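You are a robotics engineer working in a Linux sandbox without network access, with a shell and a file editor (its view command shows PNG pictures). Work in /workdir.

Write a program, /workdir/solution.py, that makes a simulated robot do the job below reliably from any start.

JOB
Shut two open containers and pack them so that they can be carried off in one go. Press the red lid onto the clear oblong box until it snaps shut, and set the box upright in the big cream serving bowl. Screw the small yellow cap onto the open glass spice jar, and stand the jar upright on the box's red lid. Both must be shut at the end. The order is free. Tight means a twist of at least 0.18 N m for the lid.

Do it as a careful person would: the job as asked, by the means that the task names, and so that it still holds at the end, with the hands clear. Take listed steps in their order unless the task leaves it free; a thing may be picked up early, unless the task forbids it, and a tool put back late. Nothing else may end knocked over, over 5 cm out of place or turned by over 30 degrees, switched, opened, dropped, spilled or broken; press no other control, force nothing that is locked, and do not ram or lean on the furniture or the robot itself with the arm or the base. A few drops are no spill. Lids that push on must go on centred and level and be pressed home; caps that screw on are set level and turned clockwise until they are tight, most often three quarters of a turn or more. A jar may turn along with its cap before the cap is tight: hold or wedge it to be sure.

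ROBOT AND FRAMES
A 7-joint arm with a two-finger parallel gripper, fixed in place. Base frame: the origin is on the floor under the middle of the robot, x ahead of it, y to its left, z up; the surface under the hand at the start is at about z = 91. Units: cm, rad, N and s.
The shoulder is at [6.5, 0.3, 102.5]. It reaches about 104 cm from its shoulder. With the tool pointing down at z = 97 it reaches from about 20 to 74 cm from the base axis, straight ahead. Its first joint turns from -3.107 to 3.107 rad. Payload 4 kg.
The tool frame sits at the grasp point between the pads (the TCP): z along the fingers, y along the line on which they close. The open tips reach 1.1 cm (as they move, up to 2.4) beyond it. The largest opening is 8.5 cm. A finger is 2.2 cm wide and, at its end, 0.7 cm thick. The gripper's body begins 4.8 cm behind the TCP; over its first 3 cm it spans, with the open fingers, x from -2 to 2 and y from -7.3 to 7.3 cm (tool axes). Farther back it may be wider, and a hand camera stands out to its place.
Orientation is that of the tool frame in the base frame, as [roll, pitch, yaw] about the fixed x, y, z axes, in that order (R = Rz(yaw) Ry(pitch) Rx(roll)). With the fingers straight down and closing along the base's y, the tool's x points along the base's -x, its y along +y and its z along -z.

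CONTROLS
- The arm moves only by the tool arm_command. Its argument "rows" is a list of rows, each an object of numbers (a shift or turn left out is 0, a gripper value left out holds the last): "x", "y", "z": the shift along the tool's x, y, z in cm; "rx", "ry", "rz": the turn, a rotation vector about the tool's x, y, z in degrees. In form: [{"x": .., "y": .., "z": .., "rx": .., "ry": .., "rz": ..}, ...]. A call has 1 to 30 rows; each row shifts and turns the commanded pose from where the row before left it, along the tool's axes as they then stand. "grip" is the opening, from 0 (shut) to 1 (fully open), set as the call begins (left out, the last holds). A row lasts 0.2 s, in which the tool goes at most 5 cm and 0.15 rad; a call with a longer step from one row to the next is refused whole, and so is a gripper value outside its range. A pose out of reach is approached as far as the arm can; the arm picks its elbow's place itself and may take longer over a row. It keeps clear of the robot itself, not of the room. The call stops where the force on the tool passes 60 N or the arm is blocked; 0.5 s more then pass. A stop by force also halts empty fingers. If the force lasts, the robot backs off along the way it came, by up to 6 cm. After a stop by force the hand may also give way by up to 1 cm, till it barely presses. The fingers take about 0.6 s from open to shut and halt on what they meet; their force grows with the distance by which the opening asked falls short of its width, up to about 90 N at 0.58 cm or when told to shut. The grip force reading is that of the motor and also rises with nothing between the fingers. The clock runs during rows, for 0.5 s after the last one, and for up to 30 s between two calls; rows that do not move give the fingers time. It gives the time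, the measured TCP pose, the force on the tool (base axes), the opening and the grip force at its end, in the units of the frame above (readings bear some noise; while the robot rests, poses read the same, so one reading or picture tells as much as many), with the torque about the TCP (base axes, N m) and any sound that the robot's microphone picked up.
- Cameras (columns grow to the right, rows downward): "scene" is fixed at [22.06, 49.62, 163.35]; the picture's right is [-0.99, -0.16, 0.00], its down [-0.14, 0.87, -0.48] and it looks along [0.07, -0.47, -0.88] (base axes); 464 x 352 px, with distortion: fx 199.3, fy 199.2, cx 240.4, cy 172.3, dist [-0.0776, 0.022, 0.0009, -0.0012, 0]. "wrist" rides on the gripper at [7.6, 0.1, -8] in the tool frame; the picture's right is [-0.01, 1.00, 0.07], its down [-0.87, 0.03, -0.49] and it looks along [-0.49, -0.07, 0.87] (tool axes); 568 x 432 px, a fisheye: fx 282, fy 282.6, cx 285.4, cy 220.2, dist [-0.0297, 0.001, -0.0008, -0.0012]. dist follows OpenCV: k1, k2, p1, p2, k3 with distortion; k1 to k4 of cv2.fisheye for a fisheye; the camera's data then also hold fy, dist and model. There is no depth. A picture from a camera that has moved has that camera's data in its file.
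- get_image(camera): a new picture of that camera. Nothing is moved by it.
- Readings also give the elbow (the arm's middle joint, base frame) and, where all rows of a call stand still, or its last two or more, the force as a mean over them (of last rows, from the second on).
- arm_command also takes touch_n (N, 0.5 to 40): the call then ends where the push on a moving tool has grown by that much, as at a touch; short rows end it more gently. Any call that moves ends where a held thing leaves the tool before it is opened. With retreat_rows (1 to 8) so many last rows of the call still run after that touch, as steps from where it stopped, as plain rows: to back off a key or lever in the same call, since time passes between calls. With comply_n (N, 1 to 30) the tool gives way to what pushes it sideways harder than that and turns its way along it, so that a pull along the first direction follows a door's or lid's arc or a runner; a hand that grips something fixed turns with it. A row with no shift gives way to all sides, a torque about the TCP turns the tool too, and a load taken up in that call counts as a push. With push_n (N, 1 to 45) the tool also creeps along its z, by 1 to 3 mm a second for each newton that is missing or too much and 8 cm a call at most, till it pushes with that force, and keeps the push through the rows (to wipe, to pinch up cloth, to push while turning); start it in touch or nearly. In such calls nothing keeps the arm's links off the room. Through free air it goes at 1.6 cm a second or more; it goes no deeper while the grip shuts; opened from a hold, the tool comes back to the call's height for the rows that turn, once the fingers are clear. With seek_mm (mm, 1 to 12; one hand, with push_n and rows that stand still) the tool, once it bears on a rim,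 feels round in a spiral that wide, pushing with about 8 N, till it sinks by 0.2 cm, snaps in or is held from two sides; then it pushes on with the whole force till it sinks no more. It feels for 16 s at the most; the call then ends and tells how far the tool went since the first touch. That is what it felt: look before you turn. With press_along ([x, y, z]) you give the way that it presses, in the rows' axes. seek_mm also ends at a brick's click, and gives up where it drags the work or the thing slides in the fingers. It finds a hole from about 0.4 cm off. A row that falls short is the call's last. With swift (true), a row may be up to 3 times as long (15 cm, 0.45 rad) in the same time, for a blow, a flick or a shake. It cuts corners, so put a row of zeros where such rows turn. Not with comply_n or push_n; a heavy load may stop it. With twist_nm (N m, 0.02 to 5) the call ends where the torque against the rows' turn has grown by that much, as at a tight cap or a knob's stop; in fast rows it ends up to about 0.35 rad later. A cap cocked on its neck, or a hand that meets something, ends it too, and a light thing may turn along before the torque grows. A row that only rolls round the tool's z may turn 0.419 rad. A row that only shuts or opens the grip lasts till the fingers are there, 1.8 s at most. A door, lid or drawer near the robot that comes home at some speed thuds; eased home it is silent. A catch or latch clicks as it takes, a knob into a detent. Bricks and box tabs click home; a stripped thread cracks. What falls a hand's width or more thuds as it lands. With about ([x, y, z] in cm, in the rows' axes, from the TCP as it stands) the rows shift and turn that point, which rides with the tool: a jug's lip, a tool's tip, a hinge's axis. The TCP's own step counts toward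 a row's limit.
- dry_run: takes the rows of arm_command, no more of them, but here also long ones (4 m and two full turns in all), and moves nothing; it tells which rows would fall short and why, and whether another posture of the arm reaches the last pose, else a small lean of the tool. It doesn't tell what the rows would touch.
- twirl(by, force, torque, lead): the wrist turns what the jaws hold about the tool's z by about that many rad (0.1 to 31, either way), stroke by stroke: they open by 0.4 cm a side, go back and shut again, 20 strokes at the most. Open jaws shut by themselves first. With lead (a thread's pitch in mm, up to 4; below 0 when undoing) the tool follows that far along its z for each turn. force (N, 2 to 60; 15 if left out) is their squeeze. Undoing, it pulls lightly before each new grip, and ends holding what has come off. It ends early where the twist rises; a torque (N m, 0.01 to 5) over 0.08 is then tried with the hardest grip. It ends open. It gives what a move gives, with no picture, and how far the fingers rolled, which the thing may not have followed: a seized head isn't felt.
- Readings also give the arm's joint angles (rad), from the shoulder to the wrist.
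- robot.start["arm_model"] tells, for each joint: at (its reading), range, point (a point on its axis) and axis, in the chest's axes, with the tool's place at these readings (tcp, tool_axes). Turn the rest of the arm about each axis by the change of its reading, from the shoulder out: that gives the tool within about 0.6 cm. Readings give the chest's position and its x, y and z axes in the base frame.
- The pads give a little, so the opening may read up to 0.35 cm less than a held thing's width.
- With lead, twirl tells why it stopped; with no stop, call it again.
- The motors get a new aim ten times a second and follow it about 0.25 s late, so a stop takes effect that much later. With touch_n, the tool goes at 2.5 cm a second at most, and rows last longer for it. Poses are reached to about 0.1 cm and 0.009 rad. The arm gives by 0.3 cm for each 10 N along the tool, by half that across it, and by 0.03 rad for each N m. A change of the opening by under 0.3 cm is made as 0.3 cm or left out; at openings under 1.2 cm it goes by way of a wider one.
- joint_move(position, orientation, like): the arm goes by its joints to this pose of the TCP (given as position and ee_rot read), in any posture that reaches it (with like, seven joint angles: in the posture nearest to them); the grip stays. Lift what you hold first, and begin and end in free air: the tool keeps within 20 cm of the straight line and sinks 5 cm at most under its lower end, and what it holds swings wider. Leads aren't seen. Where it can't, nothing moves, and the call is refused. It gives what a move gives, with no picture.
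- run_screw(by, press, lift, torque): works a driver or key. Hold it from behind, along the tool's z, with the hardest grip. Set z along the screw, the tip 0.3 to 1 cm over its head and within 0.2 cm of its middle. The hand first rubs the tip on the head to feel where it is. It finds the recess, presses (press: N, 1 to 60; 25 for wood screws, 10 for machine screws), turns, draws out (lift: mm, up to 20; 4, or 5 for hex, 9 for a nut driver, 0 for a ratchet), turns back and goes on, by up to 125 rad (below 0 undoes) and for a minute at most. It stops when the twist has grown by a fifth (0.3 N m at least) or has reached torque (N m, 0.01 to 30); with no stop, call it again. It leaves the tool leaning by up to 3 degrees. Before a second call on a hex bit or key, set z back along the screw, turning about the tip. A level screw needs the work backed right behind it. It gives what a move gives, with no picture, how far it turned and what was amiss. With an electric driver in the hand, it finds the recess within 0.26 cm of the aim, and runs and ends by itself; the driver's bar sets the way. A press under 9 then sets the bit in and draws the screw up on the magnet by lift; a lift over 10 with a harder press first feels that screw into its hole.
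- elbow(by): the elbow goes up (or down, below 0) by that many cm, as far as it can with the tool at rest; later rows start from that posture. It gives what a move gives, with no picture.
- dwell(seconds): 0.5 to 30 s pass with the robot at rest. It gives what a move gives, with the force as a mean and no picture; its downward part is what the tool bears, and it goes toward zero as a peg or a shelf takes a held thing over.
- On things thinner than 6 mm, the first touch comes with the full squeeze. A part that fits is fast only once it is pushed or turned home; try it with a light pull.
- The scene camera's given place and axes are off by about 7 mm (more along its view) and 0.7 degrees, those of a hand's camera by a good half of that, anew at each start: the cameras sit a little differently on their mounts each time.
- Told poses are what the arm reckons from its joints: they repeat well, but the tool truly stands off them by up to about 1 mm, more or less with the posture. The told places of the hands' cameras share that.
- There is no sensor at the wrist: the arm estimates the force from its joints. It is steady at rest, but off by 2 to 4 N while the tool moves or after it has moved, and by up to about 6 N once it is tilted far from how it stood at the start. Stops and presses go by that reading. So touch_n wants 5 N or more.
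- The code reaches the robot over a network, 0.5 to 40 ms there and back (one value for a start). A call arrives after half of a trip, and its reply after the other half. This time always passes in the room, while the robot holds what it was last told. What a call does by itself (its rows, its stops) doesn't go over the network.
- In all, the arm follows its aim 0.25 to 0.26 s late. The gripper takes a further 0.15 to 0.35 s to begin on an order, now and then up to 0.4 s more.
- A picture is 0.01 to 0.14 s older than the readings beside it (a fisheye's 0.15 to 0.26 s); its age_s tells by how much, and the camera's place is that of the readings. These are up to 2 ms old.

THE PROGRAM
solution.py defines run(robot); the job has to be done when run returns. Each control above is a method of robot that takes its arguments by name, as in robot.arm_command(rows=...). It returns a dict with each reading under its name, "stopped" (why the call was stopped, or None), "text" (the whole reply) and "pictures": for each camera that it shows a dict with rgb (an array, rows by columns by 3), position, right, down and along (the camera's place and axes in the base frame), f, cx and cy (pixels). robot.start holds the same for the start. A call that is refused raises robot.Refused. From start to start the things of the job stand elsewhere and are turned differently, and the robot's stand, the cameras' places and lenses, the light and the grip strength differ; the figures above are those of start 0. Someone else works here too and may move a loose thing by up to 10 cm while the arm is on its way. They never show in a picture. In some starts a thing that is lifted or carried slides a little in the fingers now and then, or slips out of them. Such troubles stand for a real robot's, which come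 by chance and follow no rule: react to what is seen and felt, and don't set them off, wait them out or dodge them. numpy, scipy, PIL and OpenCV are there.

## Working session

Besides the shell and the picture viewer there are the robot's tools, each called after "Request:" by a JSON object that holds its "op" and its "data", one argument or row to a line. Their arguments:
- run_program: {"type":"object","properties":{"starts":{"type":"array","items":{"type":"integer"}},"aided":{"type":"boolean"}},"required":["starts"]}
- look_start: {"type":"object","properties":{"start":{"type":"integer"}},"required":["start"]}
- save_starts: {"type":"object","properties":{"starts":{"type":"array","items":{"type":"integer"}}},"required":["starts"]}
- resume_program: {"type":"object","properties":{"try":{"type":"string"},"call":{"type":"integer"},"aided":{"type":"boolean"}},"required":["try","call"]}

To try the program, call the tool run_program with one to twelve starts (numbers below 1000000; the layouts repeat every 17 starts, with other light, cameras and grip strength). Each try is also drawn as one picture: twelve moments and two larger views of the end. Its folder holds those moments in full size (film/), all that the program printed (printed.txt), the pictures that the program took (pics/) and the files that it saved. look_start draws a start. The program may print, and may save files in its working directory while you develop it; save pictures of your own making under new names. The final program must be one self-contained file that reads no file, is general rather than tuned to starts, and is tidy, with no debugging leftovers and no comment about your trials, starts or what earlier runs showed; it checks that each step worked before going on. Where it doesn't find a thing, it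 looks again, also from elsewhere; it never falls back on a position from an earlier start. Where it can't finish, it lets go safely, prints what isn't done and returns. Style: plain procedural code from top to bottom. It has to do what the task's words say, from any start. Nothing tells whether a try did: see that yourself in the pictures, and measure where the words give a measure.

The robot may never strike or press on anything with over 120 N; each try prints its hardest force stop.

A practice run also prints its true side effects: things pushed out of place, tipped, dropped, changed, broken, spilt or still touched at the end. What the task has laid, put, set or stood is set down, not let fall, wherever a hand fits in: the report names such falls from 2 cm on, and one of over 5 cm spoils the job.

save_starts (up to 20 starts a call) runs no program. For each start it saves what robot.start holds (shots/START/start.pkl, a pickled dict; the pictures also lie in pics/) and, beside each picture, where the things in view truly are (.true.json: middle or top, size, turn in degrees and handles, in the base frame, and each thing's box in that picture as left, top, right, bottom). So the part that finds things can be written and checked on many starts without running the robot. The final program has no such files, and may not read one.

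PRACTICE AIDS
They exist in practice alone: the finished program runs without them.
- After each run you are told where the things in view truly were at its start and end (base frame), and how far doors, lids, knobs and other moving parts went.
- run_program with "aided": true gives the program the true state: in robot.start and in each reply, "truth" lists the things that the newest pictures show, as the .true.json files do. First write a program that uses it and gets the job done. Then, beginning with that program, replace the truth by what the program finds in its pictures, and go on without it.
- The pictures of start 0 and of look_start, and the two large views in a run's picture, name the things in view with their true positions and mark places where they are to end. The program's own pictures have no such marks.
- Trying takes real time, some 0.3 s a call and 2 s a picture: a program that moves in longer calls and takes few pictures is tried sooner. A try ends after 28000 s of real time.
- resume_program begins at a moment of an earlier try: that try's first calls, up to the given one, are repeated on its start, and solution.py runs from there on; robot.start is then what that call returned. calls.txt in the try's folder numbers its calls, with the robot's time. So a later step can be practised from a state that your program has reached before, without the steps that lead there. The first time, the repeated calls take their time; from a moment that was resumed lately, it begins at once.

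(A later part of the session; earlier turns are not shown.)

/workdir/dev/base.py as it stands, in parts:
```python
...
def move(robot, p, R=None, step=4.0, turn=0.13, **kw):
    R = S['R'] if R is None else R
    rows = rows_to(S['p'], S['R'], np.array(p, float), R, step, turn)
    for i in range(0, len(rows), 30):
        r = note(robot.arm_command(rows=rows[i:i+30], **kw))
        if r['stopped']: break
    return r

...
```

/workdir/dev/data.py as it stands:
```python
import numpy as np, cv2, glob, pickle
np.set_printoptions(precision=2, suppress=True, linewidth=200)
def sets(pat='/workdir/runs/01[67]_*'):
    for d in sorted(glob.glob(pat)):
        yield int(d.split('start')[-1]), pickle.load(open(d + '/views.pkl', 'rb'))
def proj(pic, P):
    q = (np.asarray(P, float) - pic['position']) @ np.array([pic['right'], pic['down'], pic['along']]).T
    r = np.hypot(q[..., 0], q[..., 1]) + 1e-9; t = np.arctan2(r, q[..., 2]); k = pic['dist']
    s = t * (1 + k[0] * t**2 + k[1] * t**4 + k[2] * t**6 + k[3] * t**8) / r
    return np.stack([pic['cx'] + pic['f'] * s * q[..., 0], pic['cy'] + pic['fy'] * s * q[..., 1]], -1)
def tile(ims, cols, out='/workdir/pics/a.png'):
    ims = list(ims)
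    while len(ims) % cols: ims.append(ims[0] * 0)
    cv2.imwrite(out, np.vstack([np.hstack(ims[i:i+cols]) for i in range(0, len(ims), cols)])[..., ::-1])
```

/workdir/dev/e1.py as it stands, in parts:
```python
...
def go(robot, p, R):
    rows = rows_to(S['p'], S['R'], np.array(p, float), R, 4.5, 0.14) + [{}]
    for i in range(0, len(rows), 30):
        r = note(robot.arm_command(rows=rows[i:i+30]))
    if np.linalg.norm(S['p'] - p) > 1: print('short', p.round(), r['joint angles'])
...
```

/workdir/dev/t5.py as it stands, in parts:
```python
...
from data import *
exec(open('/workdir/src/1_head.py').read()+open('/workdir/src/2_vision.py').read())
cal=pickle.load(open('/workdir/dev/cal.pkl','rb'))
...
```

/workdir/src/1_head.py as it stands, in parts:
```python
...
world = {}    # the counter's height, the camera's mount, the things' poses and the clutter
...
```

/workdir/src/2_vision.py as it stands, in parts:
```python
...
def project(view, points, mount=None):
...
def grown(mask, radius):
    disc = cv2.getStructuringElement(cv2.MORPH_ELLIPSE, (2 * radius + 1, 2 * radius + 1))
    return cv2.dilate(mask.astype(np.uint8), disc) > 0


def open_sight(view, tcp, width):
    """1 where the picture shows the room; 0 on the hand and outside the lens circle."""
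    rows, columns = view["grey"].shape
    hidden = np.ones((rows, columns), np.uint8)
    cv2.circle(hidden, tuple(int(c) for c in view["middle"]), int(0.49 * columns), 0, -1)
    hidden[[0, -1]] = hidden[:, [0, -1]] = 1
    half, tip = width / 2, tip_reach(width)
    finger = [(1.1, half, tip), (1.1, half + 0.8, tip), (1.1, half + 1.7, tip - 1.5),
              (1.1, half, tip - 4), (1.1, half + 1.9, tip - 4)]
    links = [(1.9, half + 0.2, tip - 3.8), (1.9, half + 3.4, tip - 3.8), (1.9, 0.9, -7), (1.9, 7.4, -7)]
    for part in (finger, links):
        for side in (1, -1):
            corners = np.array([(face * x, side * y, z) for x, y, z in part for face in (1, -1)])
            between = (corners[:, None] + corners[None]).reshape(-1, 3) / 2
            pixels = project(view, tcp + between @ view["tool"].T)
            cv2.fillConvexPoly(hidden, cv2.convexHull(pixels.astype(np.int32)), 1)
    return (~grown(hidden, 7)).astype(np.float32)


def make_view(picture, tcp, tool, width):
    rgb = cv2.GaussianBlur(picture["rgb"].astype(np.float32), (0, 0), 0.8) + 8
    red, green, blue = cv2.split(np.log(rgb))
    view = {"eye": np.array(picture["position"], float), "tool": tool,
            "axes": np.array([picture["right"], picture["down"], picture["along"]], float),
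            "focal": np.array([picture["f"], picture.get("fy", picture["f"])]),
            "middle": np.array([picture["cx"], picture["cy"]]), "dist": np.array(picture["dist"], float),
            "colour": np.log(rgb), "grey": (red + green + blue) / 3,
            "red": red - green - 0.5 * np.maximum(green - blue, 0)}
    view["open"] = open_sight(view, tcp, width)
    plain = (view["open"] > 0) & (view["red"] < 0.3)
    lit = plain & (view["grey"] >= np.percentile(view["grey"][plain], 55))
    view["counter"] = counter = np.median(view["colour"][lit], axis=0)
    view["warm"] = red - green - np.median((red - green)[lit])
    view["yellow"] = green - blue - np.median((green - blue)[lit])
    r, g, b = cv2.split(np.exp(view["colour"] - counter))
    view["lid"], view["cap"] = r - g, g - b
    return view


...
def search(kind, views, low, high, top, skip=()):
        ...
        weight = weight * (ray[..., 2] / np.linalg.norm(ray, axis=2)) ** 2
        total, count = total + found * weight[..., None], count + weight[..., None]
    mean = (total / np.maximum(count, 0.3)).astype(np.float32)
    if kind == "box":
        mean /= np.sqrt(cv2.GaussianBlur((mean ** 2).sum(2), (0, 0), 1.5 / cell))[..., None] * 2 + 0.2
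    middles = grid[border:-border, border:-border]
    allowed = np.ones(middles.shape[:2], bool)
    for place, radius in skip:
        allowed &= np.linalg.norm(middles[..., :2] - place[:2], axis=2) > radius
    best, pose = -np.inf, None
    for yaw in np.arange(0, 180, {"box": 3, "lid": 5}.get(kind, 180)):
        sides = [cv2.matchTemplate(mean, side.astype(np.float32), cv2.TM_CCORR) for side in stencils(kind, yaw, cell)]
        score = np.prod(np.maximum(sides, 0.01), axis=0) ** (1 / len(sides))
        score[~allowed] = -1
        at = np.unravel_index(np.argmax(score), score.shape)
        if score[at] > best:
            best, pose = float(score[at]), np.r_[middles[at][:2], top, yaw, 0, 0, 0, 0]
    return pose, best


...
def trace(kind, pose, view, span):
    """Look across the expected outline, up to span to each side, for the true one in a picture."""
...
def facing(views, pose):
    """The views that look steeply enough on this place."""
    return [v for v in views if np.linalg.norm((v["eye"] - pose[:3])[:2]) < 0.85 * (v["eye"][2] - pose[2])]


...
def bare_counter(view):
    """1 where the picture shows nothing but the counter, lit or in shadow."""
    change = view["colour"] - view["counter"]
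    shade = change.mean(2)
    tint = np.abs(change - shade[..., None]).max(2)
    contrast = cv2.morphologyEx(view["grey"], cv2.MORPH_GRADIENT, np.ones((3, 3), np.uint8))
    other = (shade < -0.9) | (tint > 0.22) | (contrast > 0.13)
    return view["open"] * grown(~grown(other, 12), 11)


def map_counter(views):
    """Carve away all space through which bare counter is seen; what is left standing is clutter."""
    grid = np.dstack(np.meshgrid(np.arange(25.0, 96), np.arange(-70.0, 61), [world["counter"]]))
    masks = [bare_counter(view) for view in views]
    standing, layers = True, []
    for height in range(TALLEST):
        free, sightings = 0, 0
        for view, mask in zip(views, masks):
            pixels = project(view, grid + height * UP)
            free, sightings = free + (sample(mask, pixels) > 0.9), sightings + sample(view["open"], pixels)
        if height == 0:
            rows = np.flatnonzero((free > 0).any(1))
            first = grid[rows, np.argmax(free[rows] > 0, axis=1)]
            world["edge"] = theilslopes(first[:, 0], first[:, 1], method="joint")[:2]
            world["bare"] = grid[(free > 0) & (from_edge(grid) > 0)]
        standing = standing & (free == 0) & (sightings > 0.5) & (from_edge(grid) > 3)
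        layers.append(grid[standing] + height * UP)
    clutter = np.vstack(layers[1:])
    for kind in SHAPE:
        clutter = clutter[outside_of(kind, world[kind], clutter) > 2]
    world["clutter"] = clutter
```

View /workdir/pics/a.png

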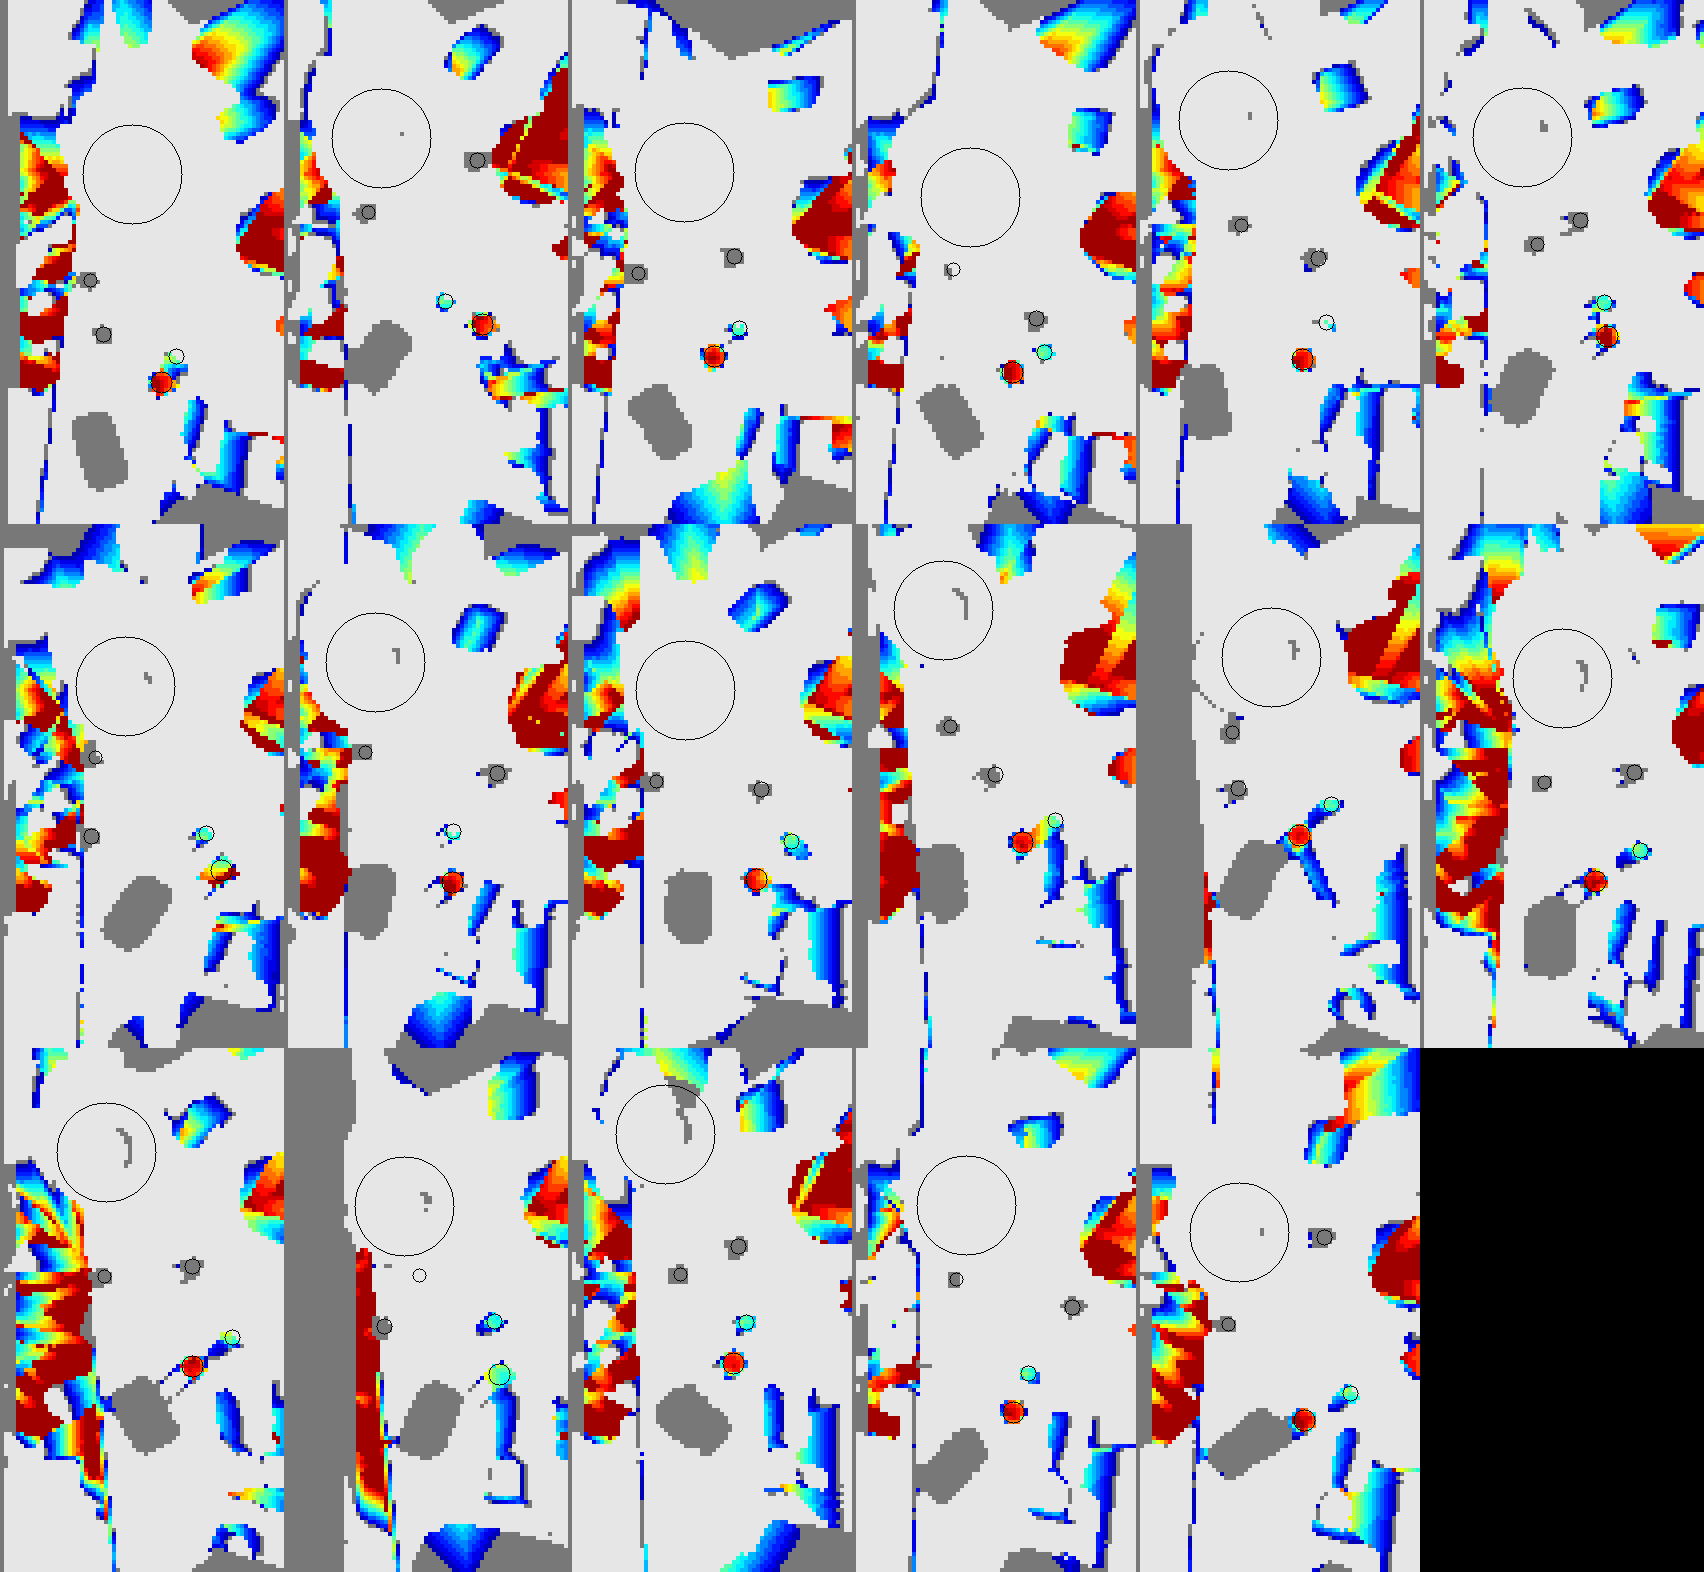

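```bash
cd /workdir && python - <<'EOF'
s=open('src/2_vision.py').read()
s=s.replace('''    other = (shade < -0.9) | (tint > 0.22) | (contrast > 0.13)
    return view["open"] * grown(~grown(other, 12), 11)
''','''    smooth = ~grown((shade < -0.9) | (tint > 0.22) | (contrast > 0.12), 13)
    count, patches = cv2.connectedComponents(smooth.astype(np.uint8))
    alike = [n for n in range(1, count) if np.median((shade - 2 * tint)[patches == n]) > -0.5]
    return view["open"] * grown(np.isin(patches, alike), 12)
''')
s=s.replace('''            rows = np.flatnonzero((free > 0).any(1))
            first = grid[rows, np.argmax(free[rows] > 0, axis=1)]
''','''            agreed = free > np.maximum(0.5 * sightings, 1)
            first = grid[np.arange(len(grid)), np.argmax(agreed, axis=1)][agreed.any(1)]
''')
open('src/2_vision.py','w').write(s)
EOF
python dev/t5.py
```

```text
102 [-0.12 42.65] [('pepper mill', [27, 27, 26, 26, 25, 25, 16, 6]), ('salt shaker', [14, 14, 11, 8, 0, 0, 0, 0])] []
103 [ 0.05 40.34] [('pepper mill', [26, 26, 26, 25, 24, 23, 14, 6]), ('salt shaker', [17, 16, 13, 6, 0, 0, 0, 0])] []
104 [-0.11 38.71] [('pepper mill', [26, 26, 26, 26, 25, 24, 12, 2]), ('salt shaker', [17, 13, 11, 5, 0, 0, 0, 0])] []
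105 [-0.11 40.69] [('pepper mill', [29, 29, 29, 28, 24, 24, 19, 7]), ('salt shaker', [20, 16, 14, 7, 0, 0, 0, 0])] []
106 [ 0. 40.] [('pepper mill', [29, 29, 28, 26, 24, 24, 15, 3]), ('salt shaker', [7, 7, 5, 1, 0, 0, 0, 0])] []
107 [ 0. 42.] [('pepper mill', [29, 29, 27, 26, 24, 22, 17, 15]), ('salt shaker', [21, 18, 16, 7, 0, 0, 0, 0])] []
108 [ 0. 46.] [('pepper mill', [27, 27, 27, 26, 18, 11, 9, 9]), ('salt shaker', [14, 13, 10, 6, 0, 0, 0, 0])] []
109 [ 0.05 41.49] [('pepper mill', [28, 28, 28, 28, 26, 26, 18, 10]), ('salt shaker', [15, 12, 9, 5, 0, 0, 0, 0])] []
110 [ 0. 44.] [('pepper mill', [29, 29, 28, 28, 27, 21, 12, 1]), ('salt shaker', [24, 23, 19, 9, 0, 0, 0, 0])] []
111 [ 0.1  40.33] [('pepper mill', [27, 27, 27, 25, 25, 25, 15, 2]), ('salt shaker', [18, 18, 16, 12, 0, 0, 0, 0])] []
112 [ 0.09 41.38] [('pepper mill', [30, 30, 29, 29, 25, 24, 16, 2]), ('salt shaker', [19, 16, 13, 5, 0, 0, 0, 0])] []
113 [-0.07 47.34] [('pepper mill', [28, 28, 27, 27, 25, 25, 19, 9]), ('salt shaker', [21, 18, 15, 10, 0, 0, 0, 0])] []
114 [ 0.1  48.76] [('pepper mill', [28, 28, 28, 27, 24, 24, 17, 3]), ('salt shaker', [16, 14, 11, 8, 2, 0, 0, 0])] []
115 [ 0.1  48.66] [('pepper mill', [28, 28, 28, 20, 1, 0, 0, 0]), ('salt shaker', [21, 17, 14, 5, 0, 0, 0, 0])] []
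116 [ 0.04 42.55] [('pepper mill', [29, 29, 29, 27, 25, 24, 13, 0]), ('salt shaker', [19, 16, 13, 5, 0, 0, 0, 0])] []
117 [ 0. 42.] [('pepper mill', [28, 27, 26, 26, 26, 25, 15, 3]), ('salt shaker', [17, 17, 12, 5, 0, 0, 0, 0])] []
118 [-0.05 42.3 ] [('pepper mill', [31, 31, 29, 27, 27, 26, 18, 8]), ('salt shaker', [19, 18, 16, 7, 0, 0, 0, 0])] []
```

View /workdir/pics/a.png

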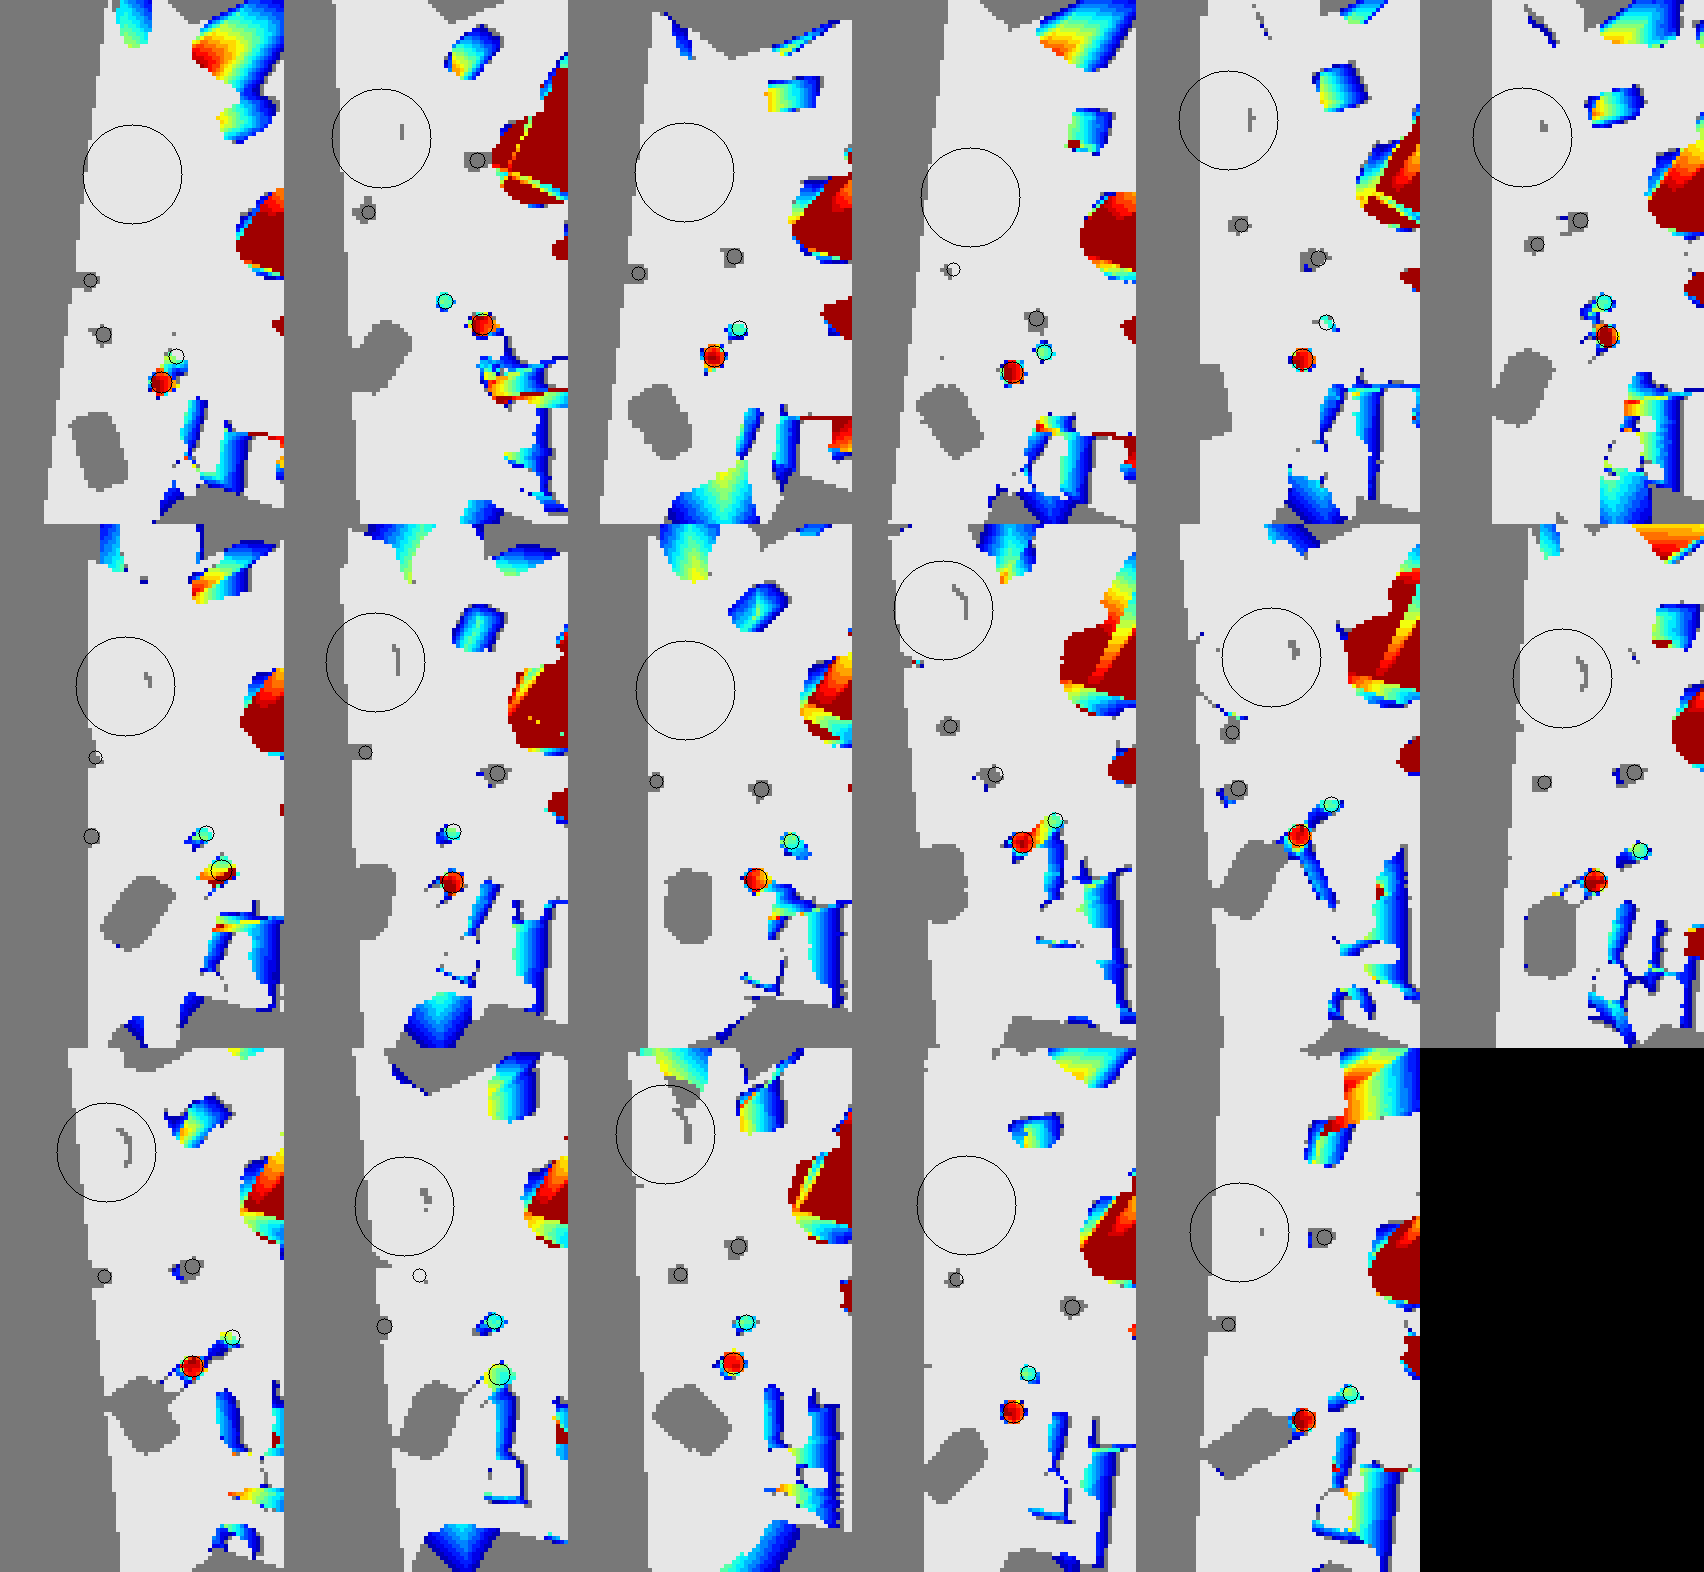

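```bash
cd /workdir && cat > dev/t6.py <<'EOF'
import sys,time; sys.path.insert(0,'/workdir/dev')
from data import *
exec(open('/workdir/src/1_head.py').read()+open('/workdir/src/2_vision.py').read())
cal=pickle.load(open('/workdir/dev/cal.pkl','rb'))
ims=[]
for s,L in sets():
    if s!=115: continue
    P,world['mount'],z=cal[s]; T=L[-1]['truth']
    for l in L[:8]:
        v=make_view(l['pic'],l['p'],l['R'],l['w']); im=l['pic']['rgb'].copy(); m=bare_counter(v)>0
        im[m,0]//=2
        for p in project(v,np.array([[*T['pepper mill']['centre'][:2],z+h] for h in range(0,18,2)])): cv2.circle(im,tuple(map(int,p)),2,(255,0,255),-1)
        ims.append(cv2.resize(im,None,fx=.7,fy=.7,interpolation=cv2.INTER_AREA))
tile(ims,4)
EOF
python dev/t6.py
```

```text
(no output)
```

View /workdir/pics/a.png

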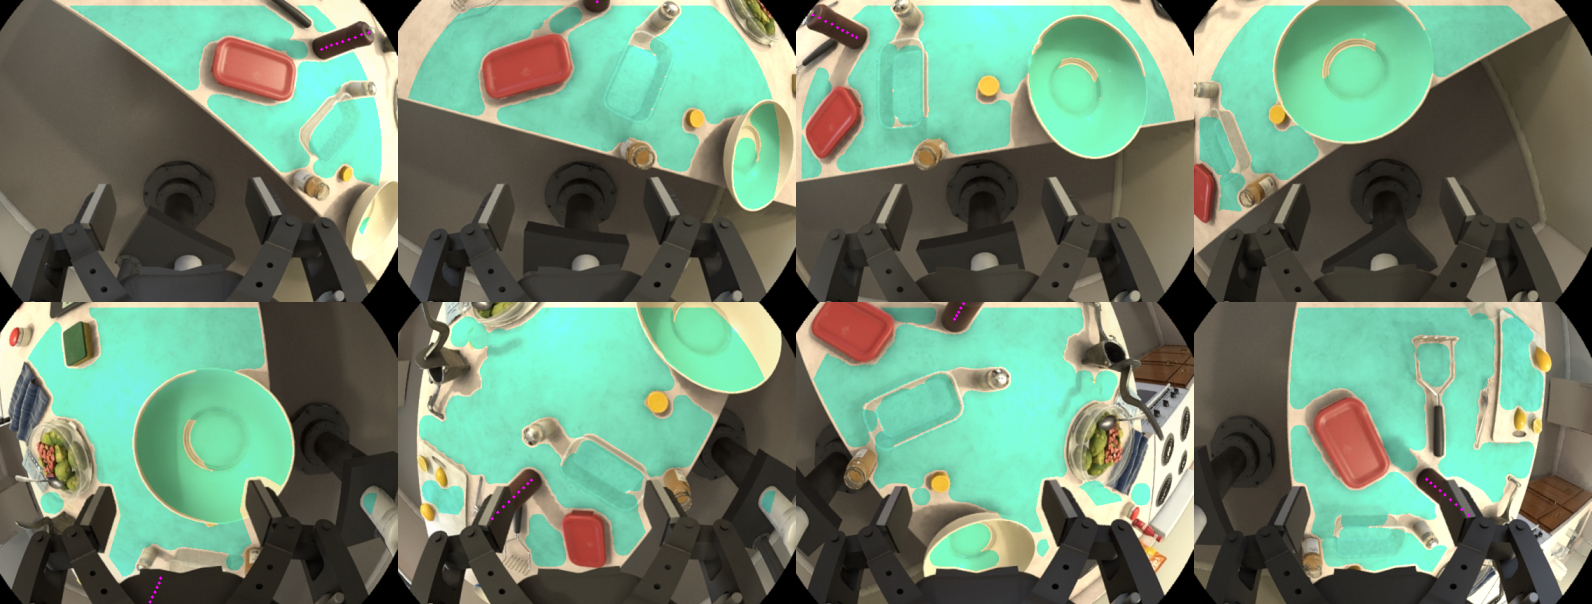

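```bash
cd /workdir && cat > src/1_head.py <<'EOF'
"""Shut the food box and the spice jar, then stack bowl, box and jar.

Lengths are in cm and angles in degrees.
A thing's pose is [x, y, z of its top, yaw, roll, pitch, extra half length, extra half width].
A hand pose is the pair (TCP, tool axes); a hold is such a pair in the held thing's own axes.
Once shut, the box goes by its lid and the jar by its cap, which are easier to see.
"""
import cv2
import numpy as np
from scipy.optimize import least_squares
from scipy.spatial.transform import Rotation
from scipy.stats import theilslopes

UP = np.array([0.0, 0.0, 1.0])
SHOULDER = np.array([6.5, 0.3, 102.5])
UPPER_ARM, FOREARM, HAND = 42.1, 31.4, 31.0
FULL_OPENING = 8.5

# Outlines as half length, half width and corner radius; heights of the tops over the counter.
SHAPE = {"lid": (8.42, 4.86, 2.95), "box": (7.85, 4.22, 2.35), "cap": (1.85, 1.85, 1.85),
         "jar": (1.6, 1.6, 1.6), "bowl": (12.4, 12.4, 12.4)}
HEIGHT = {"lid": 2.68, "box": 6.05, "cap": 1.8, "jar": 10.0, "bowl": 9.9}
SHUT_BOX, SHUT_JAR = 6.76, 10.35
BOX_IN_BOWL = 2.35          # how high over the counter the bowl's wall bears the box
SKIRT, TAB = 1.68, 1.0      # depth of the lid's skirt, and of its two end tabs below that
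RIM, RECESS = 1.2, 0.37     # width of the lid's raised rim, and depth of the flat inside it
FLANGE = 0.45               # how far the box's bright flange lies under its top
SPICE_LEVEL = 6.5           # where the spice shows above the jar's label
TALLEST = 19                # clutter is mapped up to this height

arm = {}       # the newest readings, and what the hand holds
things = {}    # each thing's pose
tall = {}      # each thing's present height from foot to top
world = {}     # the counter's height and edge, the clutter on it, and the camera's mount


class Trouble(Exception):
    """A step did not work."""


# ---------------------------------------------------------------- geometry

def turned(axis, angle):
    return Rotation.from_rotvec(np.asarray(axis, float) * np.radians(angle)).as_matrix()


def heading(angle):
    return np.array([np.cos(np.radians(angle)), np.sin(np.radians(angle)), 0.0])


def bearing(vector):
    return np.degrees(np.arctan2(vector[1], vector[0]))


def wrap(angle, period=360.0):
    return (angle + period / 2) % period - period / 2


def apart(a, b):
    """The level distance between places."""
    return np.linalg.norm(a[..., :2] - b[..., :2], axis=-1)


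def upright(place, top, yaw=0.0):
    return np.r_[place[:2], top, yaw, 0, 0, 0, 0]


def axes_of(pose):
    return Rotation.from_euler("xyz", [pose[4], pose[5], pose[3]], degrees=True).as_matrix()


def pointing(yaw, lean=0.0):
    """Tool axes with the camera towards yaw and the fingers down, or leaning that way."""
    return turned(UP, yaw) @ turned((0, 1, 0), -lean) @ np.diag([1.0, -1.0, -1.0])


def hand_on(pose, hold, lift=0.0):
    """Where the hand is when it has this hold on a thing at this pose."""
    axes = axes_of(pose)
    return pose[:3] + axes @ hold[0] + lift * UP, axes @ hold[1]


def hold_of(pose):
    """The hold that the hand, as it stands, has on a thing at this pose."""
    axes = axes_of(pose)
    return (arm["tcp"] - pose[:3]) @ axes, axes.T @ arm["tool"]


def held_pose(tcp, tool):
    """Where the held thing is when the hand is here."""
    axes = tool @ arm["hold"][1].T
    roll, pitch, yaw = Rotation.from_matrix(axes).as_euler("xyz", degrees=True)
    return np.r_[tcp - axes @ arm["hold"][0], yaw, roll, pitch, things[arm["held"]][6:]]


def tip_reach(width):
    """How far the finger tips stand beyond the TCP at this opening."""
    return np.sqrt(5.75 ** 2 - (width / 2 - 0.55) ** 2) - 3.38


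def ring(kind, count=72):
    """Evenly spaced points and outward normals of a thing's outline, in its own axes."""
    a, b, r = SHAPE[kind]
    angle = np.radians(np.arange(0.25, 361, 0.5))
    normal = np.c_[np.cos(angle), np.sin(angle)]
    dense = np.sign(normal) * [a - r, b - r] + r * normal
    run = np.r_[0, np.cumsum(np.linalg.norm(np.diff(dense, axis=0), axis=1))]
    at = np.linspace(0, run[720], count, endpoint=False)
    x, y, nx, ny = (np.interp(at, run, column) for column in np.c_[dense, normal].T)
    return np.c_[x, y, 0 * x], np.c_[nx, ny, 0 * x]


def shell(kind, pose):
    """Points all over a thing's outer wall."""
    points, normals = ring(kind, 12 if kind in ("cap", "jar") else 48)
    flare = {"bowl": 0.1, "lid": 0.1, "jar": 0.55}.get(kind, 0.3)
    taper = {"bowl": 7.0, "box": 1.2, "lid": 0.2 * tall[kind]}.get(kind, 0.0)
    rings = [points + (flare - taper * share ** 3) * normals - share * tall[kind] * UP
             for share in np.linspace(0, 1, 6)]
    return pose[:3] + np.vstack(rings) @ axes_of(pose).T


def outside_of(kind, pose, points):
    """How far points lie outside a thing's outline, seen from above."""
    a, b, r = SHAPE[kind]
    over = np.abs((points - pose[:3]) @ turned(UP, pose[3]))[..., :2] - [a - r, b - r]
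    return np.linalg.norm(np.maximum(over, 0), axis=-1) + np.minimum(over.max(-1), 0) - r


def from_edge(points):
    """How far points lie behind the counter's front edge."""
    return points[..., 0] - np.polyval(world["edge"], points[..., 1])
EOF
python - <<'EOF'
s=open('/workdir/src/2_vision.py').read()
s=s.replace('''def open_sight(view, tcp, width):
    """1 where the picture shows the room; 0 on the hand and outside the lens circle."""''','''def open_sight(view, tcp, width, load):
    """1 where the picture shows the room; 0 on the hand, on its load and outside the lens circle."""''')
s=s.replace('''            cv2.fillConvexPoly(hidden, cv2.convexHull(pixels.astype(np.int32)), 1)
''','''            cv2.fillConvexPoly(hidden, cv2.convexHull(pixels.astype(np.int32)), 1)
    if load is not None:
        cv2.fillConvexPoly(hidden, cv2.convexHull(project(view, load).astype(np.int32)), 1)
''')
s=s.replace("def make_view(picture, tcp, tool, width):","def make_view(picture, tcp, tool, width, load=None):").replace("open_sight(view, tcp, width)\n","open_sight(view, tcp, width, load)\n")
s=s.replace('''            world["bare"] = grid[(free > 0) & (from_edge(grid) > 0)]
        standing = standing & (free == 0) & (sightings > 0.5) & (from_edge(grid) > 3)
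''','''            world["bare"] = grid[free > 0]
            covered = (free == 0) & (sightings > 0.5) & (from_edge(grid) > 3)
            standing = grown(~grown(~covered, 1), 1)
        standing = standing & (free == 0)
''')
s=s.replace("    standing, layers = True, []\n","    layers = []\n")
s=s.replace('''    for kind in SHAPE:
        clutter = clutter[outside_of(kind, world[kind], clutter) > 2]''','''    for kind, pose in things.items():
        clutter = clutter[outside_of(kind, pose, clutter) > (3.5 if kind == "jar" else 1.5)]''')
s=s.replace("best, pose = float(score[at]), np.r_[middles[at][:2], top, yaw, 0, 0, 0, 0]","best, pose = float(score[at]), upright(middles[at], top, yaw)")
s=s.replace("allowed &= np.linalg.norm(middles[..., :2] - place[:2], axis=2) > radius","allowed &= apart(middles, place) > radius")
s=s.replace('''np.linalg.norm((v["eye"] - pose[:3])[:2]) < 0.85''','''apart(v["eye"], pose) < 0.85''')
open('/workdir/src/2_vision.py','w').write(s)
EOF
cat > src/3_motion.py <<'EOF'


# ---------------------------------------------------------------- reach and room

def posture(tcp, tool):
    """The arm's stretch, the wrist's bend and the hand's roll at this hand pose, with the elbow up."""
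    wrist = tcp - HAND * tool[:, 2] - SHOULDER
    stretch = np.linalg.norm(wrist)
    kink = np.arccos(np.clip((stretch ** 2 + FOREARM ** 2 - UPPER_ARM ** 2) / (2 * FOREARM * stretch), -1, 1))
    forearm = turned(heading(bearing(wrist) + 90), np.degrees(kink)) @ wrist / stretch @ tool
    return stretch, np.degrees(np.arccos(forearm[2])), bearing(forearm)


def strain(tcp, tool):
    """0 where the arm reaches with ease, 1 near its limits, and growing fast beyond them."""
    stretch, bend, roll = posture(tcp, tool)
    return max((stretch - 68) / 4, (bend - 105) / 8, (25 - bend) / 10, (abs(roll) - 110) / 40, 0) ** 4


def obstacles(*without):
    return np.vstack([world["clutter"]] + [shell(k, pose) for k, pose in things.items() if k not in without])


def room(tcp, tool, width, points):
    """How far the hand stays from these points."""
    half = width / 2
    low = np.array([(-1.1, -half - 1.4, -2), (-2, -max(half + 3.3, 5), -7.5), (-5.7, -4.2, -17), (-4.5, -4.5, -30)])
    high = np.c_[(1.1, 2, 10.3, 4.5), -low[:, 1], (tip_reach(width), tip_reach(width) - 3.2, -7.5, -17)]
    local = ((points[apart(points, tcp) < 26] - tcp) @ tool)[:, None]
    return np.linalg.norm(local - np.clip(local, low, high), axis=2).min(initial=9.0)


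def room_for(kind, pose, points):
    """How far a thing at this pose stays from these points."""
    over = np.maximum(pose[2] - tall[kind] - points[:, 2], 0)
    return np.hypot(np.maximum(outside_of(kind, pose, points) - 0.4, 0), 1.5 * over).min(initial=9.0)


def crowding(gap):
    return max(3.0 - gap, 0) ** 3 / 4


def awkwardness(pose, hold, width, points, lift):
    """What speaks against coming down from this height to this hold on a thing."""
    hands = [hand_on(pose, hold, height) for height in (0, lift)]
    return strain(*hands[1]) + crowding(min(room(*hand, width, points) for hand in hands))


def within_reach(tcp, tool):
    """The hand pose drawn in towards the robot as far as need be."""
    while posture(tcp, tool)[0] > 71.5 and apart(tcp, SHOULDER) > 20:
        tcp = tcp - 0.25 * heading(bearing(tcp - SHOULDER))
    return tcp, tool


def swing(start, goal, step, bow=0.0):
    """Hand poses that ease from start to goal round the robot, without winding the wrist past its stop."""
    ends = np.array([(bearing(tcp - SHOULDER), apart(tcp, SHOULDER), tcp[2]) for tcp, _ in (start, goal)])
    yaws = [end[0] + wrap(bearing(tool[:, 1]) + 90 - end[0]) for end, (_, tool) in zip(ends, (start, goal))]
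    spin = yaws[1] - yaws[0]
    rest = Rotation.from_matrix(start[1].T @ turned(UP, -spin) @ goal[1]).as_rotvec(degrees=True)
    length = 1.15 * np.linalg.norm(goal[0] - start[0]) + 2 * abs(bow)
    count = int(max(length / step, (abs(spin) + np.linalg.norm(rest)) / 6.3)) + 1
    even = np.arange(1, count + 1) / count
    poses = []
    for share in 0.5 * even + 0.25 * (1 - np.cos(np.pi * even)):
        angle, radius, height = ends[0] + share * (ends[1] - ends[0])
        place = SHOULDER + (radius + bow * np.sin(np.pi * share)) * heading(angle)
        poses.append((np.r_[place[:2], height], turned(UP, share * spin) @ start[1] @ turned(rest, share)))
    return poses


def route(goal):
    """A low way to the goal that keeps the hand and its load clear, and the load over the counter."""
    start, held = (arm["tcp"], arm["tool"]), arm["held"]
    points, step = obstacles(held), 2.0 if held else 3.2
    lowest = max(start[0][2], goal[0][2])
    lifts = np.arange(0, max(world["counter"] + TALLEST + 12 - lowest, 1), 1.5)
    best, least = None, np.inf
    for cost, lift, bow in sorted((0.3 * lift + 0.1 * abs(bow), lift, bow) for lift in lifts for bow in (0, -5, -10, 5)):
        if cost >= least:
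            break
        first, last = (within_reach(np.r_[tcp[:2], lowest + lift], tool) for tcp, tool in (start, goal))
        poses = swing(start, first, step) + swing(first, last, step, bow) + swing(last, goal, step)
        for tcp, tool in poses:
            cost += crowding(room(tcp, tool, arm["width"], points)) + 5 * max(posture(tcp, tool)[0] - 72, 0)
            if held:
                load = held_pose(tcp, tool)
                cost += crowding(room_for(held, load, points)) + 0.1 * max(5 - from_edge(load), 0)
            if cost >= least:
                break
        if cost < least:
            best, least = poses, cost
    return best


# ---------------------------------------------------------------- moving

def read(reply):
    arm.update(tcp=np.array(reply["position"], float), tool=Rotation.from_euler("xyz", reply["ee_rot"]).as_matrix(),
               width=min(reply["width"], FULL_OPENING), push=reply["wrist_force"][2],
               roll=np.degrees(reply["joint angles"][6]))
    dev_reply(reply) #D
    return reply


def follow(robot, poses, **options):
    """Move through hand poses, one row each. Tells whether a touch that was asked for ended the move."""
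    rows, tcp, tool = [], arm["tcp"], arm["tool"]
    for next_tcp, next_tool in poses:
        turn = Rotation.from_matrix(tool.T @ next_tool).as_rotvec(degrees=True)
        rows.append(dict(zip(("x", "y", "z", "rx", "ry", "rz"), np.r_[(next_tcp - tcp) @ tool, turn].tolist())))
        tcp, tool = next_tcp, next_tool
    for first in range(0, len(rows), 30):
        stopped = read(robot.arm_command(rows=rows[first:first + 30], **options))["stopped"]
        if stopped and "touch_n" in options and "asked" in stopped:
            return True
        if stopped:
            raise Trouble(stopped)
    return False


def glide(robot, tcp, tool=None, step=1.0, **options):
    """Move in a straight line."""
    turn = np.zeros(3) if tool is None else Rotation.from_matrix(arm["tool"].T @ tool).as_rotvec(degrees=True)
    count = int(max(np.linalg.norm(tcp - arm["tcp"]) / step, np.linalg.norm(turn) / min(8 * step, 8))) + 1
    return follow(robot, [(arm["tcp"] + share * (tcp - arm["tcp"]), arm["tool"] @ turned(turn, share))
                          for share in np.arange(1, count + 1) / count], **options)


def settle(robot, tcp, tool, within=0.04):
    """Move to a hand pose nearby and correct what the joints' friction leaves of the way."""
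    glide(robot, tcp, tool, 0.5)
    for _ in range(5):
        if np.abs(tcp - arm["tcp"]).max() <= within:
            break
        glide(robot, arm["tcp"] + 0.8 * (tcp - arm["tcp"]))


def travel(robot, tcp, tool):
    follow(robot, route((tcp, tool)) + [(tcp, tool)])
    if np.linalg.norm(tcp - arm["tcp"]) > 2 or np.trace(tool.T @ arm["tool"]) < 2.97:
        raise Trouble("the arm fell short of its aim")


def rise(robot, height, step=1.0):
    glide(robot, *within_reach(arm["tcp"] + height * UP, arm["tool"]), step)


def feel_down(robot, depth, step=0.06):
    """Go down slowly till something bears the hand, and tell whether it did."""
    return glide(robot, arm["tcp"] - depth * UP, step=step, touch_n=5)


def ease_off(robot):
    """Take back a push, so that the hand does not plunge when it lets go."""
    for _ in range(8):
        if arm["push"] < 5:
            break
        read(robot.arm_command(rows=[{"z": -0.035 * arm["push"]}] * 2))


def set_opening(robot, width):
    read(robot.arm_command(rows=[{}], grip=float(np.clip(width / FULL_OPENING, 0, 1))))
EOF
cat > dev/t7.py <<'EOF'
import sys,time; sys.path.insert(0,'/workdir/dev')
from data import *
exec(''.join(open('/workdir/src/'+f).read() for f in ('1_head.py','2_vision.py','3_motion.py')))
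for s,L in sets():
    if s%4: continue
    print(s,'q7',np.array([np.degrees(l['q'][6])-posture(l['p'],l['R'])[2] for l in L]).round())
    print(s,'q6',np.array([np.degrees(l['q'][5])-posture(l['p'],l['R'])[1] for l in L]).round())
print(np.array([np.degrees(l['q'][6]) for l in L]).round())
EOF
python dev/t7.py; ls runs; tail -5 runs/015*/printed.txt; grep -rh "stopped" runs/*/calls.txt | cut -c1-300 | sort | uniq | head -20
```

```text
104 q7 [-2. -0.  1.  2. 10.  7.  1. -2. -3.  6.  8.  1.  2.  8.  4.  2.  9. 17.]
104 q6 [ 0.  0.  0. -0.  2.  1.  0.  1.  1.  1.  1.  0.  1.  2.  0.  0.  2.  6.]
108 q7 [-0.  1.  2.  3. 11.  8.  1. -1. -1.  5.  9. -1. -2.  4.  7.  0.  2. 10.]
108 q6 [0. 0. 0. 0. 2. 2. 0. 1. 1. 2. 2. 1. 0. 0. 1. 0. 0. 2.]
112 q7 [-1. -0.  1.  2. 10.  7.  1. -2. -2.  7.  9.  1. -0.  8. 10.  2.  3. 10.]
112 q6 [0. 0. 0. 0. 2. 1. 0. 1. 0. 1. 2. 1. 0. 1. 1. 0. 0. 2.]
116 q7 [-1.  0.  1.  3. 10.  8.  1. -1. -1.  7.  8.  3.  6. 13. 15.  5.  6. 13.]
116 q6 [0. 0. 0. 0. 2. 2. 0. 1. 1. 2. 1. 0. 1. 4. 3. 1. 1. 4.]
[ -1.   1.   1.   3. -54. -57.  67.  64.  73. -67. -66.  75.  70. -56. -64.  74.  81. -59.]
002_start0
003_start0
004_start0
005_start0
006_start2
007_start0
008_start2
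009_start2
010_start2
011_start2
012_start2
013_start19
013_start2
013_start36
013_start9
014_start2
015_start6
016_start102
016_start103
016_start104
016_start105
016_start106
016_start107
016_start108
016_start109
016_start110
017_start111
017_start112
017_start113
017_start114
017_start115
017_start116
017_start117
017_start118
 t 7.5 p [42.04, 22.12, 118.01] rot [3.138, -0.002, -0.006] F [-2.1, -1.8, -1.9] M [0.19, -0.31, 0.11] w 8.52 gf 0.1 []
 t 10.6 p [41.99, 22.13, 118.02] rot [-3.141, 0.002, -1.569] F [-2.0, -1.3, -1.7] M [0.17, -0.22, 0.13] w 8.52 gf 0.2 []
```

```bash
cd /workdir && grep -rhoE "\['[^]]*\]|\[\"[^]]*\]" runs/*/printed.txt | sed -E 's/-?[0-9]+\.?[0-9]*/N/g' | sort | uniq -c | sort -rn | cut -c1-420 | head -30; grep -rhoE "stop [a-z].{0,100}" runs/*/printed.txt | sort | uniq -c | head; head -5 runs/014*/calls.txt | cut -c1-300; cat runs/014*/printed.txt | cut -c1-260 | tail -32
```

```text
      8 ['mean force: [N, N, N]
      3 ['stopped in row N: the force on the tool changed by as much as was asked']
      1 ['stopped', 'text', 'taken', 'truth', 'pictures']
      1 ['stopped', 'text', 't', 'position', 'ee_rot', 'wrist_force', 'moment', 'width', 'grasp_force', 'joint angles', 'elbow', "joints allow a turn about the tool's z of", 'chest position', 'chest axes', 'truth', 'pictures']
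      1 ['stopped in row N: the held thing left the tool']
      1 ['heard: snap']
1 1.1 s arm_command
2 7.3 s joint_move
3 8.5 s arm_command
4 10.0 s arm_command
5 10.0 s get_image
[]
2 3 [(0.1, -0.05, '', -0.13), (0.15, -0.1, '', -0.15), (0.2, -0.16, '', -0.1), (0.25, -0.11, '', 0.01), (0.3, -0.04, '', -0.12), (0.35, -0.13, '', -0.11), (0.4, -0.12, '', -0.14), (0.5, -0.15, '', 0.0), (0.6, -0.02, '', -0.14)]
 [66.14, -6.45, 102.36] F [-0.6, -4.4, 2.5] Mz -0.14 w 3.88 | ([66.2, -6.4, 100.7], -103.0, 0, [99.8, 101.6]) ([66.2, -6.4, 96.3], 55.0, 0, [91.3, 101.3]) []
45 3 [(0.1, -0.12, 'row 2', -0.14), (0.15, -0.15, 'row 3', -0.1), (0.2, -0.1, 'row 5', 0.06), (0.25, 0.06, '', 0.11), (0.3, -0.04, 'row 4', -0.18), (0.35, -0.18, 'row 4', -0.1), (0.4, -0.1, '', 0.22), (0.5, 0.11, '', 0.25), (0.6, 0.08, '', 0.04)]
 [66.29, -7.51, 102.38] F [-0.8, -6.1, 44.8] Mz 0.04 w 3.88 | ([66.4, -7.5, 100.7], 125.0, 1, [99.8, 101.6]) ([66.4, -7.5, 96.3], -76.0, 0, [91.3, 101.3]) []
45 1 [(0.1, 0.0, 'row 2', -0.17), (0.15, -0.18, 'row 3', -0.09), (0.2, -0.08, 'row 5', -0.07), (0.25, -0.07, 'row 4', -0.09), (0.3, -0.09, 'row 8', -0.23), (0.35, -0.21, 'row 5', -0.11), (0.4, -0.12, '', 0.15), (0.5, 0.05, '', 0.04), (0.6, -0.06, '', 0.06)]
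 [66.35, -7.68, 102.4] F [-6.8, -5.7, 45.9] Mz 0.06 w 3.92 | ([66.4, -7.7, 100.7], 82.0, 2, [99.8, 101.7]) ([66.5, -7.8, 96.3], -120.0, 1, [91.2, 101.3]) []
25 3 [(0.1, -0.06, 'row 3', 0.02), (0.15, 0.01, '', 0.09), (0.2, 0.01, 'row 6', -0.02), (0.25, -0.03, '', -0.03), (0.3, -0.1, '', 0.0), (0.35, -0.05, '', -0.12), (0.4, -0.12, '', 0.07), (0.5, 0.01, '', 0.05), (0.6, 0.0, '', 0.01)]
 [66.5, -8.33, 102.45] F [-7.2, -7.2, 25.5] Mz 0.01 w 3.84 | ([66.5, -8.3, 100.7], -105.0, 1, [99.8, 101.7]) ([66.6, -8.4, 96.3], 54.0, 1, [91.2, 101.3]) []
```

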